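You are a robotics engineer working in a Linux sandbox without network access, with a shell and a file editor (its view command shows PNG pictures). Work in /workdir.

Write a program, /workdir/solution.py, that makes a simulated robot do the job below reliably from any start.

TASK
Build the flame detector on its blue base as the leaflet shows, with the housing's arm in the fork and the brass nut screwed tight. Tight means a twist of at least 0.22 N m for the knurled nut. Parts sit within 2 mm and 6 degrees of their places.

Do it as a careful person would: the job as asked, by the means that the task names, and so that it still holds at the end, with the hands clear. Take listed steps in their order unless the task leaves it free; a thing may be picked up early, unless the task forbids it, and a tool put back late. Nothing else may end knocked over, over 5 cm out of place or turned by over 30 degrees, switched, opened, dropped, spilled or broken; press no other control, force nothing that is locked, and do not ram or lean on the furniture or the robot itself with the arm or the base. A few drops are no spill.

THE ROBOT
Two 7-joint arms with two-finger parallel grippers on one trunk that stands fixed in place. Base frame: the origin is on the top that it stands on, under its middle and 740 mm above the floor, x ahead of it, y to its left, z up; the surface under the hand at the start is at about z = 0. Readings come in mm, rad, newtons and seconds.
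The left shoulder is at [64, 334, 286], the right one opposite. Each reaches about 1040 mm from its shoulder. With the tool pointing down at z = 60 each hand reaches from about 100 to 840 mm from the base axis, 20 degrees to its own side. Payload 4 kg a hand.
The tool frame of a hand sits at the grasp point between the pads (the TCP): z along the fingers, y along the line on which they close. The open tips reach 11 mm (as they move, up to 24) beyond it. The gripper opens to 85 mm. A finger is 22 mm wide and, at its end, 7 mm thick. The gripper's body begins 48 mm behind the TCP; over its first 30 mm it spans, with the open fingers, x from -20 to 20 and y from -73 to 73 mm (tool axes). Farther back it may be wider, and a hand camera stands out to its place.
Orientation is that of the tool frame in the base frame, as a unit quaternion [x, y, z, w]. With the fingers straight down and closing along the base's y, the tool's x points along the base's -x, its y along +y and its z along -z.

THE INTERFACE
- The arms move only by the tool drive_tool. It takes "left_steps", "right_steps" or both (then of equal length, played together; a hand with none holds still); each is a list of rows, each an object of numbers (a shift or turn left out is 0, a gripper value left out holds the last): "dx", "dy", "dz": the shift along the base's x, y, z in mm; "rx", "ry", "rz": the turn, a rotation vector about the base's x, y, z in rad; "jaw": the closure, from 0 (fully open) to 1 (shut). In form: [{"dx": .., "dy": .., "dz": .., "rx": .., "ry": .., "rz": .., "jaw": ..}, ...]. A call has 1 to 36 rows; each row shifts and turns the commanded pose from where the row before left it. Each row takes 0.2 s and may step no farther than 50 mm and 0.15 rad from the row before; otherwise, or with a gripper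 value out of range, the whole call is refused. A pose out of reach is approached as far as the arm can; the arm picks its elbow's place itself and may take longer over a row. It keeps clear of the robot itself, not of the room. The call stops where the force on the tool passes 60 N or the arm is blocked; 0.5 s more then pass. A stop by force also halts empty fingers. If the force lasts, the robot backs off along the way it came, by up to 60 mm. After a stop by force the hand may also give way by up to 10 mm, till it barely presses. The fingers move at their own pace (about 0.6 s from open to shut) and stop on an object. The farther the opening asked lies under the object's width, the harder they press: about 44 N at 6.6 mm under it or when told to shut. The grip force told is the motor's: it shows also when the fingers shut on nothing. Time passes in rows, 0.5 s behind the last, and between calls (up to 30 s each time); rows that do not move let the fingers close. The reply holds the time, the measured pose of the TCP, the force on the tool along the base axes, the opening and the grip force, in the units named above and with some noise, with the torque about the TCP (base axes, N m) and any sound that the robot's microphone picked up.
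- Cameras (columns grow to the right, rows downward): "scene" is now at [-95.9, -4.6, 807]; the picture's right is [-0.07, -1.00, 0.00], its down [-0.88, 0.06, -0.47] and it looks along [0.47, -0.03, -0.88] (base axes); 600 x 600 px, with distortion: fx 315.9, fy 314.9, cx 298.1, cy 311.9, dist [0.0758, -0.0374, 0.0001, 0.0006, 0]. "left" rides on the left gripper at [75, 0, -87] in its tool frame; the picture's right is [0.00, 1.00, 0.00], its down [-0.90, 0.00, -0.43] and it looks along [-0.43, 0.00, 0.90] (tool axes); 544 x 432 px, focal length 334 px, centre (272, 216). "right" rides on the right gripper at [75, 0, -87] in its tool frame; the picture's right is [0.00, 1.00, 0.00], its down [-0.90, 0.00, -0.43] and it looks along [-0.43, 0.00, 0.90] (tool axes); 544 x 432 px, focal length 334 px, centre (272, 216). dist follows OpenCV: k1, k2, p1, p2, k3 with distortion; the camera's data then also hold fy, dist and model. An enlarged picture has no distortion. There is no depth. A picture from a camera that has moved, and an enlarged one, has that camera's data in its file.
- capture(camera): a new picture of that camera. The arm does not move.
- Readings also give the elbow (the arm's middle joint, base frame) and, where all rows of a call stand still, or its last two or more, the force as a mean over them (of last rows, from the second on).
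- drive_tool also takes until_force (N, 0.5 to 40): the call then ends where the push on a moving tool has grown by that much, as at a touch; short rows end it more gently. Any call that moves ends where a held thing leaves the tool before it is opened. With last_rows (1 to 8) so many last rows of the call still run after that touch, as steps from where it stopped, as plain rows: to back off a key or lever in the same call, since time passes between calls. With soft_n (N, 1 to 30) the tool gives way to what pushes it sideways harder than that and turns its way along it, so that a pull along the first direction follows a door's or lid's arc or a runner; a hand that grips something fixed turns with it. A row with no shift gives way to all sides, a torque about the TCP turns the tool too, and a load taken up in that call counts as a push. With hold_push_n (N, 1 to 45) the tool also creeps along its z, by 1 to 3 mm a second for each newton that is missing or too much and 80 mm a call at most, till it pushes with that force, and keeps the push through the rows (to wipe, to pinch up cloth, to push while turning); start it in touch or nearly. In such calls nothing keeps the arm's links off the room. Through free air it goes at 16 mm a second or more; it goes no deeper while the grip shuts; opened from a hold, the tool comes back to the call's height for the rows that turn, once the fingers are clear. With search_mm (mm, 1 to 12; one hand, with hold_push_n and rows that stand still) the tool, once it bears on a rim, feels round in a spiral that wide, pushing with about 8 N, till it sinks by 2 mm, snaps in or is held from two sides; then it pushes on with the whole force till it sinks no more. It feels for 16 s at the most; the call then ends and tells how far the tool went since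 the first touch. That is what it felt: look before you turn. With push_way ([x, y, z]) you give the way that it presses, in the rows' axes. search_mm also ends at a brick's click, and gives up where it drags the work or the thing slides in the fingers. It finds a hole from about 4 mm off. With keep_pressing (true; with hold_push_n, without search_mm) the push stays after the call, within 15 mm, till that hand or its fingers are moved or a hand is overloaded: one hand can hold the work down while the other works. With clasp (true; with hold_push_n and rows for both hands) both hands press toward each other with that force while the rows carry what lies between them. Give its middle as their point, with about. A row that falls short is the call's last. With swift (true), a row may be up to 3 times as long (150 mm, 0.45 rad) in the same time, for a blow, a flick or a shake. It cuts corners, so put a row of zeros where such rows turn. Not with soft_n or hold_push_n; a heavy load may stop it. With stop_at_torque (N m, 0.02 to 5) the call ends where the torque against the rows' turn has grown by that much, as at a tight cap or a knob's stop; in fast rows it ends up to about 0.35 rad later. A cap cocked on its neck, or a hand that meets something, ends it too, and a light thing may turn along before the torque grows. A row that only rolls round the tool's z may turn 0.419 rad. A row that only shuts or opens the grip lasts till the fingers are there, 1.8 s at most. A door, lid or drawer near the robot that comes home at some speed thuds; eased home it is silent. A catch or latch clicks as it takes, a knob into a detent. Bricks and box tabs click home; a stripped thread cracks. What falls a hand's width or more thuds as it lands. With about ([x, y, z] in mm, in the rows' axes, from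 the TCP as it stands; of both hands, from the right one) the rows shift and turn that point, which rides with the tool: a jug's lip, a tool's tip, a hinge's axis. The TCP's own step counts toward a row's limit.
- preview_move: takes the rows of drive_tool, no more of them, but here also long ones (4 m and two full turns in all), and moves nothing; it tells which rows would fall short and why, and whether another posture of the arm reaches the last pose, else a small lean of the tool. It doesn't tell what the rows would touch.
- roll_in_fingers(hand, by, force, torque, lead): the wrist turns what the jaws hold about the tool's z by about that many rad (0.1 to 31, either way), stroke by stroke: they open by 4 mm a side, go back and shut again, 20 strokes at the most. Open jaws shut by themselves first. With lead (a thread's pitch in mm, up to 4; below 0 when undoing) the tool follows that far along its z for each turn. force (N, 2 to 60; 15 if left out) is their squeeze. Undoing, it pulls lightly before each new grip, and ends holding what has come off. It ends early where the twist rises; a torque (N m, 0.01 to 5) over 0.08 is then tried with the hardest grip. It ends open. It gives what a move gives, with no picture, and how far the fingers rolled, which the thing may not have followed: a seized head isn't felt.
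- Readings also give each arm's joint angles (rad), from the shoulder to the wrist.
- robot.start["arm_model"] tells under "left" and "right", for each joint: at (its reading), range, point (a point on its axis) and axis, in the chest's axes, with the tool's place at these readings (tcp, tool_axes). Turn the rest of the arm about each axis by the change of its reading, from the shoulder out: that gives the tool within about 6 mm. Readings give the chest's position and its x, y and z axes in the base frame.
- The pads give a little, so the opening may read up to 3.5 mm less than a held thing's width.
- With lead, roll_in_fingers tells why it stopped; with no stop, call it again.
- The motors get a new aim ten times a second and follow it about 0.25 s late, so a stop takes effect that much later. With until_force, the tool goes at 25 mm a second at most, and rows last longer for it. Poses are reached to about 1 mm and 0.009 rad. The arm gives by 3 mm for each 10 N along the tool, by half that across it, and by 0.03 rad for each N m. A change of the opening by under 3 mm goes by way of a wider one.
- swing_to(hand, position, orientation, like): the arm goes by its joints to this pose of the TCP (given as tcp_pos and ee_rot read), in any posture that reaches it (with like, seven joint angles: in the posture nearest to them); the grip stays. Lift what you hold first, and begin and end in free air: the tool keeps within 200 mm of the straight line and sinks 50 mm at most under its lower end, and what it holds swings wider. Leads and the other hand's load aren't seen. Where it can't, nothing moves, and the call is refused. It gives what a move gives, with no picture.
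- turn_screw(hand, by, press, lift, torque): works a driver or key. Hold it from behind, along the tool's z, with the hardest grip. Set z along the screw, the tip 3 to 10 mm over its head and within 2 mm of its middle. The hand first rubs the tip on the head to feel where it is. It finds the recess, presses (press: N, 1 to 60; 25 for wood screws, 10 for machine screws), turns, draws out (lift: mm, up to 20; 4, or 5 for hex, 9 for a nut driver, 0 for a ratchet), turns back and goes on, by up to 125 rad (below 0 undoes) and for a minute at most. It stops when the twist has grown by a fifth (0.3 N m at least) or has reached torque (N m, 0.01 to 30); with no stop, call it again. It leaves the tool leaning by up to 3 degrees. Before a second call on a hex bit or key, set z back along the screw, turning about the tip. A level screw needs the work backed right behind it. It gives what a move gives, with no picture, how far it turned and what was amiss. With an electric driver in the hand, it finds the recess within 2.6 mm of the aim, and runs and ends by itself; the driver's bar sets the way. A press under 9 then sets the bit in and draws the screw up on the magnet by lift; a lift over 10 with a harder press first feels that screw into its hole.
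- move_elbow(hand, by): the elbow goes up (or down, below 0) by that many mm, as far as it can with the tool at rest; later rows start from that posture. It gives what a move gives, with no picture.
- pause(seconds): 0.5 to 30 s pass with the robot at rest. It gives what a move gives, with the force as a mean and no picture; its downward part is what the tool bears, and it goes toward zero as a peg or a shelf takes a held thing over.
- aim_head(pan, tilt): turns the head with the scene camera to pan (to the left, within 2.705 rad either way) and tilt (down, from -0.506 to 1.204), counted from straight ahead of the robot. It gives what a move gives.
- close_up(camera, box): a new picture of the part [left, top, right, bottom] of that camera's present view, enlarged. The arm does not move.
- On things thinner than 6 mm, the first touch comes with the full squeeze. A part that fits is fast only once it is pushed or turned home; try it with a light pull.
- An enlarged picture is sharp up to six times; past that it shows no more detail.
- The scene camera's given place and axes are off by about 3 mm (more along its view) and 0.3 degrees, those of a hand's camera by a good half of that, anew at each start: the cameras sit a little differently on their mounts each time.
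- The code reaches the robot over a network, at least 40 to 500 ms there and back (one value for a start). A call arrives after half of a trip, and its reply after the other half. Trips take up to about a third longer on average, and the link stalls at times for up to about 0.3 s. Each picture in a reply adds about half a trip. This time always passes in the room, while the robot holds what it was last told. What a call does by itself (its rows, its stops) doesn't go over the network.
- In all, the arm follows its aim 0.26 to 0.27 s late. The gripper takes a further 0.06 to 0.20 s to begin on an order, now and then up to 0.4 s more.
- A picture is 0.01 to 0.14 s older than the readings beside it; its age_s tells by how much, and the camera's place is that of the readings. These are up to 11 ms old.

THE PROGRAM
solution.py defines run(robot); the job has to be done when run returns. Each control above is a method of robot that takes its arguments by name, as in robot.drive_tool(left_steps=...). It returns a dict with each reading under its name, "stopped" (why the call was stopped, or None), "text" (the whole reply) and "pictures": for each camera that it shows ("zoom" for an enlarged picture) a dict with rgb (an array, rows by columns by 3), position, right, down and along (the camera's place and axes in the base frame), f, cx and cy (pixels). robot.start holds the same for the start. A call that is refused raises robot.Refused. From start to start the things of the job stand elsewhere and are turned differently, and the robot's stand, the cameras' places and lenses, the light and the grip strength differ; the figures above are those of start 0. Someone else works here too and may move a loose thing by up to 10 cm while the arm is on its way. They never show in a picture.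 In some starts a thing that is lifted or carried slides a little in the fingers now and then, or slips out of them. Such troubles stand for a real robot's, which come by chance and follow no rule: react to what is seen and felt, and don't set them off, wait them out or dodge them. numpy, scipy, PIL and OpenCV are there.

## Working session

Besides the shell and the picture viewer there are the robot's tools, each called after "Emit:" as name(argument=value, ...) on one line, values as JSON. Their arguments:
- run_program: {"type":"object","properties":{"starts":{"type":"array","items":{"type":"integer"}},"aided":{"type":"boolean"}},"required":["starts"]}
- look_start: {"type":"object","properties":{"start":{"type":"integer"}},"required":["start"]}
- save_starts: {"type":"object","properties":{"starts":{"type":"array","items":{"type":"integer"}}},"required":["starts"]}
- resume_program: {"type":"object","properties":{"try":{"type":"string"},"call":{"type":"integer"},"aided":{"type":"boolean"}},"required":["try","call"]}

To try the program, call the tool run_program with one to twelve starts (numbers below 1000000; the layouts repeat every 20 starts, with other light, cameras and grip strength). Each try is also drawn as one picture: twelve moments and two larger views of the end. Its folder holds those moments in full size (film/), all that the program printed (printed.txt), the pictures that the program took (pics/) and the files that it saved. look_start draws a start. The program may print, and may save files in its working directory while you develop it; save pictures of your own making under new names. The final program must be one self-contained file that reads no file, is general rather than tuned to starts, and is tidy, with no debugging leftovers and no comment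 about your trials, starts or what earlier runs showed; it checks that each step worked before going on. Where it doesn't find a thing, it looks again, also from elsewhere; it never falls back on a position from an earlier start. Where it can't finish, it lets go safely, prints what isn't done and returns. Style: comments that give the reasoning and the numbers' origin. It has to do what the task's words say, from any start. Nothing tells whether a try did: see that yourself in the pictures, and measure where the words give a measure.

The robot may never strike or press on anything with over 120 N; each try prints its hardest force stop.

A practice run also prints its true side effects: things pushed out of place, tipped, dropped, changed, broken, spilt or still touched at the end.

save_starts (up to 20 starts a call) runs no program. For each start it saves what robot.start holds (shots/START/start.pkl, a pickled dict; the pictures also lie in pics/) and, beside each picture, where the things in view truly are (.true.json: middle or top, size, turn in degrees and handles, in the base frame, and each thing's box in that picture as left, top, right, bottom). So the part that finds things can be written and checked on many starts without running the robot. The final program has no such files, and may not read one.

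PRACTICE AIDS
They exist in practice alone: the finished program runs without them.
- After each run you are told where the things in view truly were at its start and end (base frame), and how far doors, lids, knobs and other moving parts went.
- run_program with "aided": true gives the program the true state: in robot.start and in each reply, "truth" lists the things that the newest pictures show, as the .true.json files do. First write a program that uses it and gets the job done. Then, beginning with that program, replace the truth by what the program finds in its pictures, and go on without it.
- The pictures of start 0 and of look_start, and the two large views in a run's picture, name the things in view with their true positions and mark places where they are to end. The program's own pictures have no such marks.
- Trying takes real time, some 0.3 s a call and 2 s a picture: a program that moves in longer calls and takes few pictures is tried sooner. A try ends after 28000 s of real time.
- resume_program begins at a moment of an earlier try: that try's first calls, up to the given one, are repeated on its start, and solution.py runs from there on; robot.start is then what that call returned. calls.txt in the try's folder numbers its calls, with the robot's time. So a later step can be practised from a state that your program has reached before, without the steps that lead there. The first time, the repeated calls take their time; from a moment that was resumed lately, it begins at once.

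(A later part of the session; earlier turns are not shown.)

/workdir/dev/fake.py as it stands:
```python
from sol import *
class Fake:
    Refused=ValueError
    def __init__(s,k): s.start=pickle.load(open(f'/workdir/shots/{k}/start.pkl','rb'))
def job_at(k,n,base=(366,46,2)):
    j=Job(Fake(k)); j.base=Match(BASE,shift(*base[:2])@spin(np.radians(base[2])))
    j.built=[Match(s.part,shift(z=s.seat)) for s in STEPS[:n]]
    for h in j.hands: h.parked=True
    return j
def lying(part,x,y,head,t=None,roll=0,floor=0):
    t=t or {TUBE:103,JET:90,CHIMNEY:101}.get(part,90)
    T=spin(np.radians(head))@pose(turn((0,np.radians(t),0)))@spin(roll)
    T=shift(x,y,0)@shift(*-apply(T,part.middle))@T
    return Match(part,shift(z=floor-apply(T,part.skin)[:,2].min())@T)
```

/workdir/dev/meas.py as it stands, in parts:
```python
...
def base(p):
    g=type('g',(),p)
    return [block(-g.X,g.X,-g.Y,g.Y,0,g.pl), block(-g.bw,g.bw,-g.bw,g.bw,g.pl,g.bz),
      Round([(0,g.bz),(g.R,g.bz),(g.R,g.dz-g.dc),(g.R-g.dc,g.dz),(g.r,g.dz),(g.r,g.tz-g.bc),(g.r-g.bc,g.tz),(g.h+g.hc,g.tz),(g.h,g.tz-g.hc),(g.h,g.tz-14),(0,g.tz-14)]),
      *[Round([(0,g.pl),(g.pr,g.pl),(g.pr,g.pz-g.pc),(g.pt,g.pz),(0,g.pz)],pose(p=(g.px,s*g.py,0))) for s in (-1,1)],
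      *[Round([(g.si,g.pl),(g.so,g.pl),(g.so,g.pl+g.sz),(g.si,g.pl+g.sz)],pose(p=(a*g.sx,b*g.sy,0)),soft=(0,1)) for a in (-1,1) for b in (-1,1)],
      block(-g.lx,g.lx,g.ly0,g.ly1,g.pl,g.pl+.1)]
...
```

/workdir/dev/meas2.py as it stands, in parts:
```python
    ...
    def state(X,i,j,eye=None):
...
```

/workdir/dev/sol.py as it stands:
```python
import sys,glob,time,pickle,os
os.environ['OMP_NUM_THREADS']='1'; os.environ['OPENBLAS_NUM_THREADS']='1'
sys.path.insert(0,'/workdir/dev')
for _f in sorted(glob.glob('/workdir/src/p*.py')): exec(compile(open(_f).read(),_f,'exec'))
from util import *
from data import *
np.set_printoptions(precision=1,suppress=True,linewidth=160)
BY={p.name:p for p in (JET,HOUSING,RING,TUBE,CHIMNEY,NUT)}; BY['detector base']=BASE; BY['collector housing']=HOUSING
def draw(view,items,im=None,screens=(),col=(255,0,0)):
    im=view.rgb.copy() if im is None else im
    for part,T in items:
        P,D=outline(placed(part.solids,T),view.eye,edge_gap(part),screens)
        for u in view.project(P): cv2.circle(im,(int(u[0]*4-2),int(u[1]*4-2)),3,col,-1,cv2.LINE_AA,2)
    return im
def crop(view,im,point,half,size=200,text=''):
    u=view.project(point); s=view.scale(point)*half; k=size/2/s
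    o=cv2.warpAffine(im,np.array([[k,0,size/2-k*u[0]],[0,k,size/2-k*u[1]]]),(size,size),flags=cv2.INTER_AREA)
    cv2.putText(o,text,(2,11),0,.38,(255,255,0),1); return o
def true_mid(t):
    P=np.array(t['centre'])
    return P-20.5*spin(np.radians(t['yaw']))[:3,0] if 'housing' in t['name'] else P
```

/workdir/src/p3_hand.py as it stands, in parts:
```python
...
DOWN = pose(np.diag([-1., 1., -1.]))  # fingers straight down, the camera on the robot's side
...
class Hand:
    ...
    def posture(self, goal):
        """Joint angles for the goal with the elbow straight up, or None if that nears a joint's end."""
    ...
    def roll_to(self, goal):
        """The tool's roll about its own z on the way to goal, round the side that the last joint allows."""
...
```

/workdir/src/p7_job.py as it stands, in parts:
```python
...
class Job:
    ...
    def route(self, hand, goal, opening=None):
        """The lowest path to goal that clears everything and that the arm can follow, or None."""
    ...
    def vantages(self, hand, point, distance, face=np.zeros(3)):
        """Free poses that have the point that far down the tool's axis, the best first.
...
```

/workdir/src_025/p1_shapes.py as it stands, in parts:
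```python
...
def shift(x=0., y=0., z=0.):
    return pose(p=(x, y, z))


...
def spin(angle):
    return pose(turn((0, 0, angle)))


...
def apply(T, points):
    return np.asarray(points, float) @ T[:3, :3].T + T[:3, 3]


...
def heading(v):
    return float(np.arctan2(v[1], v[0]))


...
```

```bash
cd /workdir/dev; grep -m1 "^    base" ../runs/029_start102/log.txt; cat > t_roll.py <<'E'
from fake import *
j=job_at(2,1,(268,24,90)); h=j.hands[1]
P=shift(300,-480,360)@spin(np.pi)@DOWN; q=h.posture(P); print(np.round(q,2))
h.state['right_joint angles']=q.tolist(); h.state['right_tcp_pos']=P[:3,3].tolist(); h.state['right_ee_rot']=Rotation.from_matrix(P[:3,:3]).as_quat().tolist(); h.aim=h.pose
for T in j.vantages(h,apply(j.base.pose,(0,0,40)),125)[:3]:
    print(T[:3,3],np.degrees(heading(T[:3,0])),np.round(h.posture(T),2),'roll',h.roll_to(T),h.flipped)
    h.can_follow=lambda p: True
    path=j.route(h,T,70); print(len(path),[int(np.degrees(heading(S[:3,0]))) for S in path])
E
python3 t_roll.py; git -C .. status 2>/dev/null | head -1; diff ../src_025/p7_job.py ../src/p7_job.py
```

```text
    base 0.69 751 [268.1  24.5  -0. ] t0.0 h90
[-0.6 -0.1  0.   1.8 -0.   1.5  0.6]
[268.  24. 165.] -22.500000000000007 [ 1.   0.4  0.   1.9 -0.   0.9 -1.4] roll 6.675884388878311 True
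48 [-7, -15, -23, -31, -39, -47, -55, -63, -71, -79, -87, -95, -103, -111, -119, -127, -135, -143, -151, -159, -167, -175, 176, 168, 160, 152, 144, 136, 128, 120, 112, 105, 97, 89, 81, 73, 65, 57, 49, 41, 33, 25, 17, 9, 1, -6, -14, -22]
[268.  24. 165.] 22.499999999999993 [ 1.   0.4  0.   1.9 -0.   0.9 -0.6] roll -0.39269908169872414 True
19 [1, 2, 3, 4, 5, 7, 8, 9, 10, 11, 13, 14, 15, 16, 17, 18, 20, 21, 22]
[268.  24. 165.] 67.49999999999996 [ 1.   0.4  0.   1.9 -0.   0.9  0.1] roll -1.178097245096172 True
19 [3, 7, 10, 14, 17, 21, 24, 28, 31, 35, 39, 42, 46, 49, 53, 56, 60, 63, 67]
116c116
<             hand.go(path)
---
>             hand.journey(path)
124c124
<             hand.go(hand.path(shift(-40, 0, 380 - hand.pose[2, 3]) @ hand.pose))
---
>             hand.move(shift(-40, 0, 380 - hand.pose[2, 3]) @ hand.pose)
138c138
<             if other is not hand:
---
>             if other is not hand or hand.flipped and not hand.load:
146c146
<         hand.go(path, opening)
---
>         hand.journey(path, opening)
439c439
<         hand.go(hand.path(shift(*30 * way) @ hand.aim, 10))
---
>         hand.move(shift(*30 * way) @ hand.aim, 10)
```

```bash
cd /workdir && cat mk.sh && wc -l src/*.py && cat src/p3_hand.py
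```

```text
#!/bin/sh
# mk.sh [tail files]: builds solution.py from src/ (and development tails)
cd /workdir; cat src/p*.py "$@" > solution.py; python3 -c "import ast;ast.parse(open('solution.py').read())"
  198 src/p1_shapes.py
  129 src/p2_models.py
  209 src/p3_hand.py
  421 src/p4_vision.py
  141 src/p5_survey.py
  207 src/p6_plan.py
  592 src/p7_job.py
 1897 total


# ---------------------------------------------------------------- arms

WRIST = (0, 0, -310)  # where the wrist bends, in the tool frame
DOWN = pose(np.diag([-1., 1., -1.]))  # fingers straight down, the camera on the robot's side


class Trouble(Exception):
    """A step did not work out; the message says what was seen or felt."""


def closure(opening):
    return float(np.clip(1 - opening / 85, 0, 1))


class Hand:
    """One arm with its gripper and camera."""

    def __init__(self, robot, name, state):
        self.robot, self.name, self.state = robot, name, state
        self.side = 1 if name == 'left' else -1
        model = robot.start['arm_model'][name]
        chest = pose(np.array(robot.start['chest axes']).T, robot.start['chest position'])
        self.zero, self.limits = np.array(model['at']), np.array(model['range'])
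        self.points, self.axes = apply(chest, model['point']), unit(np.array(model['axis']) @ chest[:3, :3].T)
        self.tool = chest @ pose(np.array(model['tool_axes']).T, model['tcp'])
        self.aim = self.pose  # rows add to the commanded pose, which the arm follows to about 1 mm
        self.mount = inv(self.pose) @ camera_pose(robot.start['pictures'][name])
        self.fix = None  # the camera's true pose in its given frame, once that has been measured
        self.load = None  # what the fingers hold, as a match in the tool frame
        self.parked = False
        self.way_back = []  # from the end of its last journey to the middle of that

    def reading(self, what):
        return self.state[f'{self.name}_{what}']

    @property
    def pose(self):
        return pose(Rotation.from_quat(self.reading('ee_rot')).as_matrix(), self.reading('tcp_pos'))

    @property
    def opening(self):
        return self.reading('opening')

    @property
    def holding(self):
        return self.load is not None and self.reading('gripper_force') > 5 and self.opening > 3

    @property
    def flipped(self):
        """Whether the shoulder has tipped over backward, as it may when the wrist passes close to it."""
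        return self.reading('joint angles')[1] < 0

    def call(self, control, **arguments):
        try:
            reply = getattr(self.robot, control)(**arguments)
        except self.robot.Refused as refusal:
            raise Trouble(f'{control} was refused: {refusal}') from None
        self.state.update(reply)
        if reply['stopped'] or control != 'drive_tool' or 'out of reach' in reply['text']:
            self.aim = self.pose
        return reply

    # -- kinematics

    def forward(self, q):
        T, points, axes = np.eye(4), [], []
        for p, a, by in zip(self.points, self.axes, q - self.zero):
            points.append(apply(T, p))
            axes.append(T[:3, :3] @ a)
            R = turn(a * by)
            T = T @ pose(R, p - R @ p)
        return T @ self.tool, np.array(points), np.array(axes)

    def posture(self, goal):
        """Joint angles for the goal with the elbow straight up, or None if that nears a joint's end."""
        wrist = apply(goal, WRIST) - self.points[1]
        bearing = heading(wrist)
        q = np.array([-self.side * bearing, .3, 0, 1.8, 0, 1., -self.side * wrap(heading(goal[:3, 0]) - bearing)])
        free = [0, 1, 3, 4, 5, 6]
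        for _ in range(30):
            T, points, axes = self.forward(q)
            error = np.r_[goal[:3, 3] - T[:3, 3], 300 * rotvec(goal @ inv(T))]
            if np.abs(error).max() < 1:
                q = wrap(q)
                margin = np.minimum(q - self.limits[:, 0], self.limits[:, 1] - q)
                return q if (margin > (.2, .2, .2, .03, .2, .1, .3)).all() else None
            J = np.r_[np.cross(axes, T[:3, 3] - points).T, 300 * axes.T][:, free]
            step = np.linalg.solve(J.T @ J + 100 * np.eye(6), J.T @ error)
            q[free] += step * min(1, .5 / np.abs(step).max())
        return None

    def roll_to(self, goal):
        """The tool's roll about its own z on the way to goal, round the side that the last joint allows."""
        start = self.aim
        leant = swing(start[:3, 2], goal[:3, 2]) @ start[:3, :3]
        roll = heading((leant.T @ goal[:3, :3])[:, 0])
        q0, q1 = np.array(self.reading('joint angles')), self.posture(goal)
        if self.flipped:  # the same arm, with its shoulder turned half round and bent the usual way
            q0[:3] = wrap(q0[0] + np.pi), -q0[1], wrap(q0[2] + np.pi)
        if q1 is None or abs(q1[6] - q0[6]) < 1.5:
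            return roll
        way = [self.forward(q0 + (q1 - q0) * s)[0] for s in np.linspace(0, 1, 13)]
        by_joints = sum(rotvec(inv(a) @ b)[2] for a, b in zip(way, way[1:]))
        return by_joints + wrap(roll - by_joints)

    # -- moving

    def path(self, goal, step=40., start=None, roll=None):
        """Poses on the straight way to goal, one for each row; it rolls the short way round unless told otherwise."""
        start = self.aim if start is None else start
        lean = rotvec(swing(start[:3, 2], goal[:3, 2]))
        if roll is None:
            roll = heading(((turn(lean) @ start[:3, :3]).T @ goal[:3, :3])[:, 0])
        way = goal[:3, 3] - start[:3, 3]
        count = int(max(np.linalg.norm(way) / step, np.hypot(np.linalg.norm(lean), roll) / .14)) + 1
        return [pose(turn(lean * s) @ start[:3, :3] @ turn((0, 0, roll * s)), start[:3, 3] + way * s)
                for s in np.arange(1, count + 1) / count]

    def rows(self, path):
        return [dict(zip(('dx', 'dy', 'dz', 'rx', 'ry', 'rz'), np.r_[b[:3, 3] - a[:3, 3], rotvec(b @ inv(a))].tolist()))
                for a, b in zip([self.aim, *path], path)]

    def can_follow(self, path):
        """Asks the robot, which also knows its own body and the other arm."""
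        every = len(path) // 36 + 1
        rows = self.rows(path[(len(path) - 1) % every::every])
        return not rows or 'fall short' not in self.robot.preview_move(**{f'{self.name}_steps': rows})['text']

    def follow(self, path, opening=None, **options):
        """Drives along the path; tells why it was stopped, if it was."""
        for first in range(0, len(path), 36):
            rows = self.rows(path[first:first + 36])
            if opening is not None:
                rows[0]['jaw'] = closure(opening)
            self.aim = path[first:first + 36][-1]
            reply = self.call('drive_tool', **{f'{self.name}_steps': rows}, **options)
            if reply['stopped']:
                return reply['stopped']
        return None

    def go(self, path, opening=None):
        """Drives along a path on which nothing should stop it."""
        if stop := self.follow(path, opening):
            raise Trouble(f'the {self.name} arm was {stop}')

    def journey(self, path, opening=None):
        """Goes a long way in stretches, as the arm may let its elbow sink till the forearm sweeps the table's things."""
        for first in range(0, len(path), 10):
            self.go(path[first:first + 10], opening)
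            if self.reading('elbow')[2] < 380:  # raised, it is at 400 to 700 all over the table
                self.call('move_elbow', hand=self.name, by=200)

    def move(self, goal, step=40., opening=None):
        self.go(self.path(goal, step), opening)

    def settle(self, goal, across=.5, along=1.):
        """Moves to goal and corrects till it is that near, sideways and in height.

        The joints stick and then jump by about 1 mm, so a move ends up to 2.5 mm off and a full correction overshoots.
        """
        for attempt in range(9):
            error = self.pose[:3, 3] - goal[:3, 3]
            if attempt or np.abs(self.aim - goal).max() < 1e-6:
                slack = 1 + attempt / 8
                if (np.hypot(*error[:2]) < across * slack and abs(error[2]) < along * slack
                        and np.linalg.norm(rotvec(self.pose @ inv(goal))) < max(.012, .01 * across)):
                    return
                self.aim = pose(self.pose[:3, :3], goal[:3, 3] + .75 * error)
            self.move(goal, 25)
        if np.linalg.norm(error) > across + 2.5:
            raise Trouble(f'the {self.name} arm stays {np.linalg.norm(error):.0f} mm short of a pose')

    def feel(self, goal, force, step=2.):
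        """Moves to goal in short rows; tells whether a touch of that many newtons stopped it."""
        return bool(self.follow(self.path(goal, step), until_force=force))

    def jaws(self, opening):
        self.call('drive_tool', **{f'{self.name}_steps': [{'jaw': closure(opening)}]})

    def fingers(self):
        """The fingers as placed solids, for what they hide from the camera."""
        return [(block(*box.T.ravel()), self.pose) for box in hand_boxes(self.opening)[:6]]

    def look(self, point, half):
        """A close-up that reaches half (mm) to each side of the point."""
        fix = np.eye(4) if self.fix is None else self.fix
        picture = self.robot.start['pictures'][self.name]
        size = np.array(picture['rgb'].shape[1::-1])
        q = apply(inv(self.pose @ self.mount @ fix), point)
        reach = np.minimum(picture['f'] * half / max(q[2], 30) * size / size.min(), size / 2)
        middle = np.clip((picture['cx'], picture['cy']) + picture['f'] * q[:2] / max(q[2], 30), reach, size - reach)
        reply = self.robot.close_up(camera=self.name, box=np.r_[middle - reach, middle + reach].tolist())
        return view_of(reply['pictures']['zoom'], fix)

    def swing_to(self, goal):
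        """Goes by the joints to the posture with the elbow up or, if there is no way to that, to any."""
        target = dict(hand=self.name, position=goal[:3, 3].tolist(),
                      orientation=Rotation.from_matrix(goal[:3, :3]).as_quat().tolist())
        try:
            self.call('swing_to', like=self.posture(goal).tolist(), **target)
        except Trouble:
            self.call('swing_to', **target)


def camera_pose(picture):
    u, _, vt = np.linalg.svd(np.array([picture['right'], picture['down'], picture['along']], float).T)
    return pose(u @ vt, picture['position'])
```

```bash
cd /workdir && cat dev/t_roll.py && cat dev/trace_tail.py && cat ev.sh lg.sh
```

```text
from fake import *
j=job_at(2,1,(268,24,90)); h=j.hands[1]
P=shift(300,-480,360)@spin(np.pi)@DOWN; q=h.posture(P); print(np.round(q,2))
h.state['right_joint angles']=q.tolist(); h.state['right_tcp_pos']=P[:3,3].tolist(); h.state['right_ee_rot']=Rotation.from_matrix(P[:3,:3]).as_quat().tolist(); h.aim=h.pose
for T in j.vantages(h,apply(j.base.pose,(0,0,40)),125)[:3]:
    print(T[:3,3],np.degrees(heading(T[:3,0])),np.round(h.posture(T),2),'roll',h.roll_to(T),h.flipped)
    h.can_follow=lambda p: True
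    path=j.route(h,T,70); print(len(path),[int(np.degrees(heading(S[:3,0]))) for S in path])


# ======== development tracing (not part of the final program)
import time, pickle, traceback, sys
from PIL import Image
np.set_printoptions(precision=1, suppress=True, linewidth=200)
_log = open('log.txt', 'w', buffering=1)
_n = [0, 0]
def L(*a): print(*a, file=_log)
def _P(T): return '%s t%.1f h%.0f' % (T[:3, 3], np.degrees(min(tilt(T), np.pi - tilt(T))), np.degrees(heading(T[:3, 0])))
class _Spy:
    def __init__(s, r): s._r = r
    def __getattr__(s, k):
        f = getattr(s._r, k)
        if k in ('start', 'Refused'): return f
        def g(**a):
            _n[0] += 1
            r = f(**a)
            if k == 'preview_move' and 'fall short' in r['text']: L('   PREVIEW', r['text'][:230].replace('\n', ' '))
            if r.get('truth'): s.truth = r['truth']
            if r.get('sound') or 'sound' in r['text'].lower() or 'leant' in r['text']: L('   TEXT', [l for l in r['text'].split('\n') if 'sound' in l.lower() or 'leant' in l])
            return r
        return g
_call = Hand.call
def _c(self, control, **a):
    rows = a.get(self.name + '_steps', [])
    aim = self.aim
    r = _call(self, control, **a)
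    if 'until_force' in a or r['stopped'] or control != 'drive_tool' or (len(rows) == 1 and 'dx' not in rows[0]) or np.abs(self.reading('ft_force')).max() > 4.5: L('  #%d t%.0f %s %s n%d %s -> %s err %s rot %.1f F %s op %.1f gf %.0f q3 %.2f q7 %.2f %s' % (_n[0], r['t'], self.name[0], control[:5], len(rows), {k: v for k, v in a.items() if k in ('until_force', 'by', 'torque', 'search_mm')} or '', _P(self.pose), self.pose[:3, 3] - aim[:3, 3], np.degrees(np.linalg.norm(rotvec(self.pose @ inv(aim)))), np.array(self.reading('ft_force')), self.opening, self.reading('gripper_force'), self.reading('joint angles')[2], self.reading('joint angles')[6], (r['stopped'] or '')[:90]))
    if self.reading('elbow')[2] < 380 or control == 'move_elbow': L('   ELBOW', control, self.reading('elbow'), self.flipped)
    if control == 'roll_in_fingers' and not globals().get('_keys'): globals()['_keys'] = 1; L([k for k in r if not k.startswith(('left', 'right'))])
    if control not in ('drive_tool', 'swing_to') or 'out of reach' in r['text'] or 'search_mm' in a: L('     ', ' '.join(l for l in r['text'].split('\n') if not l.startswith(('left_', 'right_', 'chest', 'head', 't:')))[:600])
    return r
Hand.call = _c
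_settle = Hand.settle
def _s(self, goal, *a):
    n = _n[0]; _settle(self, goal, *a)
    L('  #%d settle x%d %s err %s q3 %.2f q7 %.2f el %.0f%s' % (_n[0], _n[0] - n, _P(self.pose), self.pose[:3, 3] - goal[:3, 3], self.reading('joint angles')[2], self.reading('joint angles')[6], self.reading('elbow')[2], ' FLIP' * self.flipped))
Hand.settle = _s
_look = Hand.look; _views = [None]
def _l(self, *a):
    _views[0] = _look(self, *a); return _views[0]
Hand.look = _l
_fit = fit
_depth = [0]
def _draw(part, T, view, screens, text):
    im = view.rgb.copy()
    for u in view.project(outline(placed(part.solids, T), view.eye, edge_gap(part), screens)[0]): cv2.circle(im, (int(u[0] * 4 - 2), int(u[1] * 4 - 2)), 3, (255, 0, 0), -1, cv2.LINE_AA, 2)
    _n[1] += 1
    cv2.putText(im, '%d %s' % (_n[1], text), (3, 16), 0, .55, (255, 255, 0), 1)
    Image.fromarray(im).save('v%03d.jpg' % _n[1], quality=88)
def _traced(_fit):
    def _f(part, T, views, spread=FREE, screens=(), *a, **k):
        _depth[0] += 1
        try: m = _fit(part, T, views, spread, screens, *a, **k)
        finally: _depth[0] -= 1
        who = sys._getframe(1).f_code.co_name
        if not _depth[0] and who != 'rest_level':
            _draw(part, m.pose, views[-1], screens, '%s %.2f' % (who, m.share))
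            L('   v%d %s %s sh %.2f sc %.0f %s moved %s' % (_n[1], who, part.name.split()[-1], m.share, m.score, _P(m.pose), m.pose[:3, 3] - T[:3, 3]))
        return m
    return _f
fit = _traced(fit); refit = _traced(refit)
_sn = spot_near
def spot_near(part, T, view, screens, *a):
    _depth[0] += 1
    try: m = _sn(part, T, view, screens, *a)
    finally: _depth[0] -= 1
    who = sys._getframe(1).f_code.co_name
    if who != 'inspect' and not _depth[0]:
        _draw(part, m.pose, view, screens, '%s %.2f' % (who, m.share)); L('   v%d %s %s sh %.2f %s moved %s' % (_n[1], who.replace('calibrate', 'spot_base'), part.name.split()[-1], m.share, _P(m.pose), m.pose[:3, 3] - T[:3, 3]))
    return m
_sh = spot_held
def spot_held(part, T, view, tool, fingers):
    _depth[0] += 1
    try: m = _sh(part, T, view, tool, fingers)
    finally: _depth[0] -= 1
    _draw(part, m.pose, view, fingers, 'held %.2f' % m.share); L('   v%d held sh %.2f %s moved %s' % (_n[1], m.share, _P(m.pose), m.pose[:3, 3] - T[:3, 3]))
    return m
_wa = with_arm
def with_arm(match, view, screens):
    if match.part is not HOUSING: return match
    _depth[0] += 1
    try: m = _wa(match, view, screens)
    finally: _depth[0] -= 1
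    if match.share > .4:
        _draw(m.part, m.pose, view, screens, 'arm %.2f' % m.share); L('   v%d arm sh %.2f %s' % (_n[1], m.share, _P(m.pose)))
    return m
_sb = spot_in_bore
def spot_in_bore(rim, view, screens):
    _depth[0] += 1
    try: m = _sb(rim, view, screens)
    finally: _depth[0] -= 1
    _draw(m.part, m.pose, view, screens, 'bore %.2f' % m.share); L('   v%d bore sh %.2f mid %s tilt %.0f' % (_n[1], m.share, m.middle, np.degrees(tilt(m.pose))))
    return m
def _quiet(f, show=False):
    def g(*a, **k):
        _depth[0] += 1; t0 = time.process_time()
        try: r = f(*a, **k)
        finally: _depth[0] -= 1
        if show and not _depth[0] and (a[4] == 16 or convincing(r)):
            _draw(r.part, r.pose, a[1], (), 'recognise %.2f' % r.share)
            L('   recognise v%d %s sh %.2f sc %.0f %s tilt %.0f' % (_n[1], r.part.name, r.share, r.score, _P(r.pose), np.degrees(tilt(r.pose))))
        return r
    return g
recognise = _quiet(recognise, True); spot_fixtures = _quiet(spot_fixtures); spot_parts = _quiet(spot_parts)
def _wrap(name):
    f = getattr(Job, name)
    def g(self, *a, **k):
        t0 = time.process_time()
        if name not in ('travel', 'lift', 'touch_rim', 'check', 'sight', 'check_load', 'aim_at'): L('>', name, *[getattr(getattr(x, 'part', x), 'name', '') for x in a])
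        try: r = f(self, *a, **k)
        except Exception as t:
            if not hasattr(t, 'told'):
                t.told = 1; L('!! TROUBLE in', name, t)
                if not isinstance(t, Trouble): L('Error', ''.join(l for l in traceback.format_exc().splitlines(True) if l.startswith('  File') and ' in g' not in l or not l.startswith(' '))); print('EXCEPTION', repr(t)[:100])
            raise
        if name == 'inspect' and len(self.built) < 6 and r:  # would the next part be seen falsely?
            self.built.append(Match(r.part, inv(self.base.pose) @ r.pose)); look = a[0].look; a[0].look = lambda *_: _views[0]; L('   (false test)')
            try: L('   FALSE POSITIVE') if f(self, a[0], STEPS[len(self.built)]) else 0
            finally: self.built.pop(); del a[0].look
        if name == 'survey':
            for m in [self.base] + self.loose: L('   ', m.part.name, '%.2f %.0f' % (m.share, m.score), _P(m.pose))
        if name == 'calibrate': L('    fix', a[0].fix[:3, 3], np.degrees(rotvec(a[0].fix)) * 10, _P(self.base.pose))
        if name == 'check_load': L('    load', _P(a[0].load.pose))
        if time.process_time() - t0 > 3 and name != 'build': L('   (%s cpu %.0f)' % (name, time.process_time() - t0))
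        return r
    setattr(Job, name, g)
for _k in [k for k, v in vars(Job).items() if callable(v) and k not in ('__init__', 'run', 'stack', 'solids', 'cloud', 'top', 'needed', 'route', 'easiest', 'seated', 'on_socket', 'costs', 'note', 'guesses', 'landings', 'let_go', 'vantages', 'follow_base', 'park', 'visit', 'forget', 'in_mouth')]: _wrap(_k)
_cg = choose_grip
def choose_grip(*a, **k):
    t0 = time.process_time(); r = _cg(*a, **k)
    L('   grip', r and (r[0].name, _P(r[1]), 'world', _P(a[1].pose @ r[1])), 'cpu %.1f' % (time.process_time() - t0))
    return r
_run = globals().get('run')
def run(robot):
    spy = _Spy(robot)
    try: (_run or (lambda r: Job(r).run()))(spy)
    except Exception:
        tb = ''.join(l for l in traceback.format_exc().splitlines(True) if l.startswith('  File') and ' in g' not in l or not l.startswith(' ')); L(tb); print(tb[-150:])
    L('calls', _n[0], 'cpu', time.process_time())
#!/bin/sh
# ev.sh RUNDIR-prefix: events only (troubles, steps, big forces, stops)
for d in /workdir/runs/$1*; do echo "== $d"; python3 - $d <<'P'
import sys,re
out=[]
for l in open(sys.argv[1]+'/log.txt'):
    l=re.sub(r' +',' ',l.strip()).replace('[ ','[')
    f=re.search(r'F \[([^\]]*)\]',l); F=max(abs(float(x)) for x in f.group(1).split()) if f else 0
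    if l.startswith('> build'): out.append('\n'+l.split()[-1]+':')
    elif l.startswith('!!'): out.append('!!'+re.sub('stopped in row|; the commanded.*|the |arm was ','',l[14:])+';')
    elif l.startswith(('> set_down','> shove','> press','> fish','> find_strayed','> survey','> screw')): out.append(l.split()[1])
    elif l.startswith('grip'): 
        m=re.search(r"'(\w)\w+', '\[.*?\] t([\d.]+).*\] t([\d.]+)",l); out.append('%s%d/%d'%(m.group(1),float(m.group(2)),float(m.group(3))) if m else 'none')
    elif 'FALSE POS' in l or l.startswith(('TEXT','File','calls','SAB')) or 'Error' in l: out.append(l[:130])
    elif l.startswith('ELBOW'): out.append('el'+l.split()[-2][:3]+('^' if 'move_' in l else ''))
    elif l.startswith('PREVIEW'): out.append('pv') if out[-1]!='pv' else 0
    elif F>9: out.append('F%d@%s'%(F,l.split()[0]))
    elif l.startswith('#') and 'stopped' in l: out.append('stop@'+l.split()[0])
    elif 'fingers rolled:' in l: out.append('r'+l.split('fingers rolled:')[1].split()[0][:4])
    elif re.match(r'v\d+ (inspect|held|aim_at|check)',l):
        sh=float(re.search(r'sh ([\d.]+)',l).group(1)); mv=max(abs(float(x)) for x in re.search(r'moved \[([^\]]*)',l).group(1).split())
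        if 'false test' not in prev and (sh<.58 or mv>3): out.append('%s:%s%.2f/%.1f'%(l.split()[0],l.split()[1][:4],sh,mv))
    prev=l if not l.startswith('>') else prev if 'prev' in dir() else ''
print(' '.join(out).replace(' \n',' | '))
P
done
#!/bin/sh
# lg.sh RUN [from pattern]: compact log; V=1 keeps settle lines
sed -n "/${2:-.}/,\$p" $(ls -d /workdir/runs/$1* | head -1)/log.txt | grep -v "${V:+^NOTHING}${V:-settle x\|^    load\|spot_base\| swing \|^> find\|^> inspect\|^> plan\|cpu [0-9]*)$}" | sed 's/\[ */[/g; s/ *\]/]/g; s/  */ /g; s/\. / /g; s/{.until_force.: \([0-9]*\)}/uf\1/; s/ drive n/ n/; s/ q3 [-0-9.]* q7 [-0-9.]*//; s/ rot [0-9.]*//' | cut -c1-${W:-170}
```

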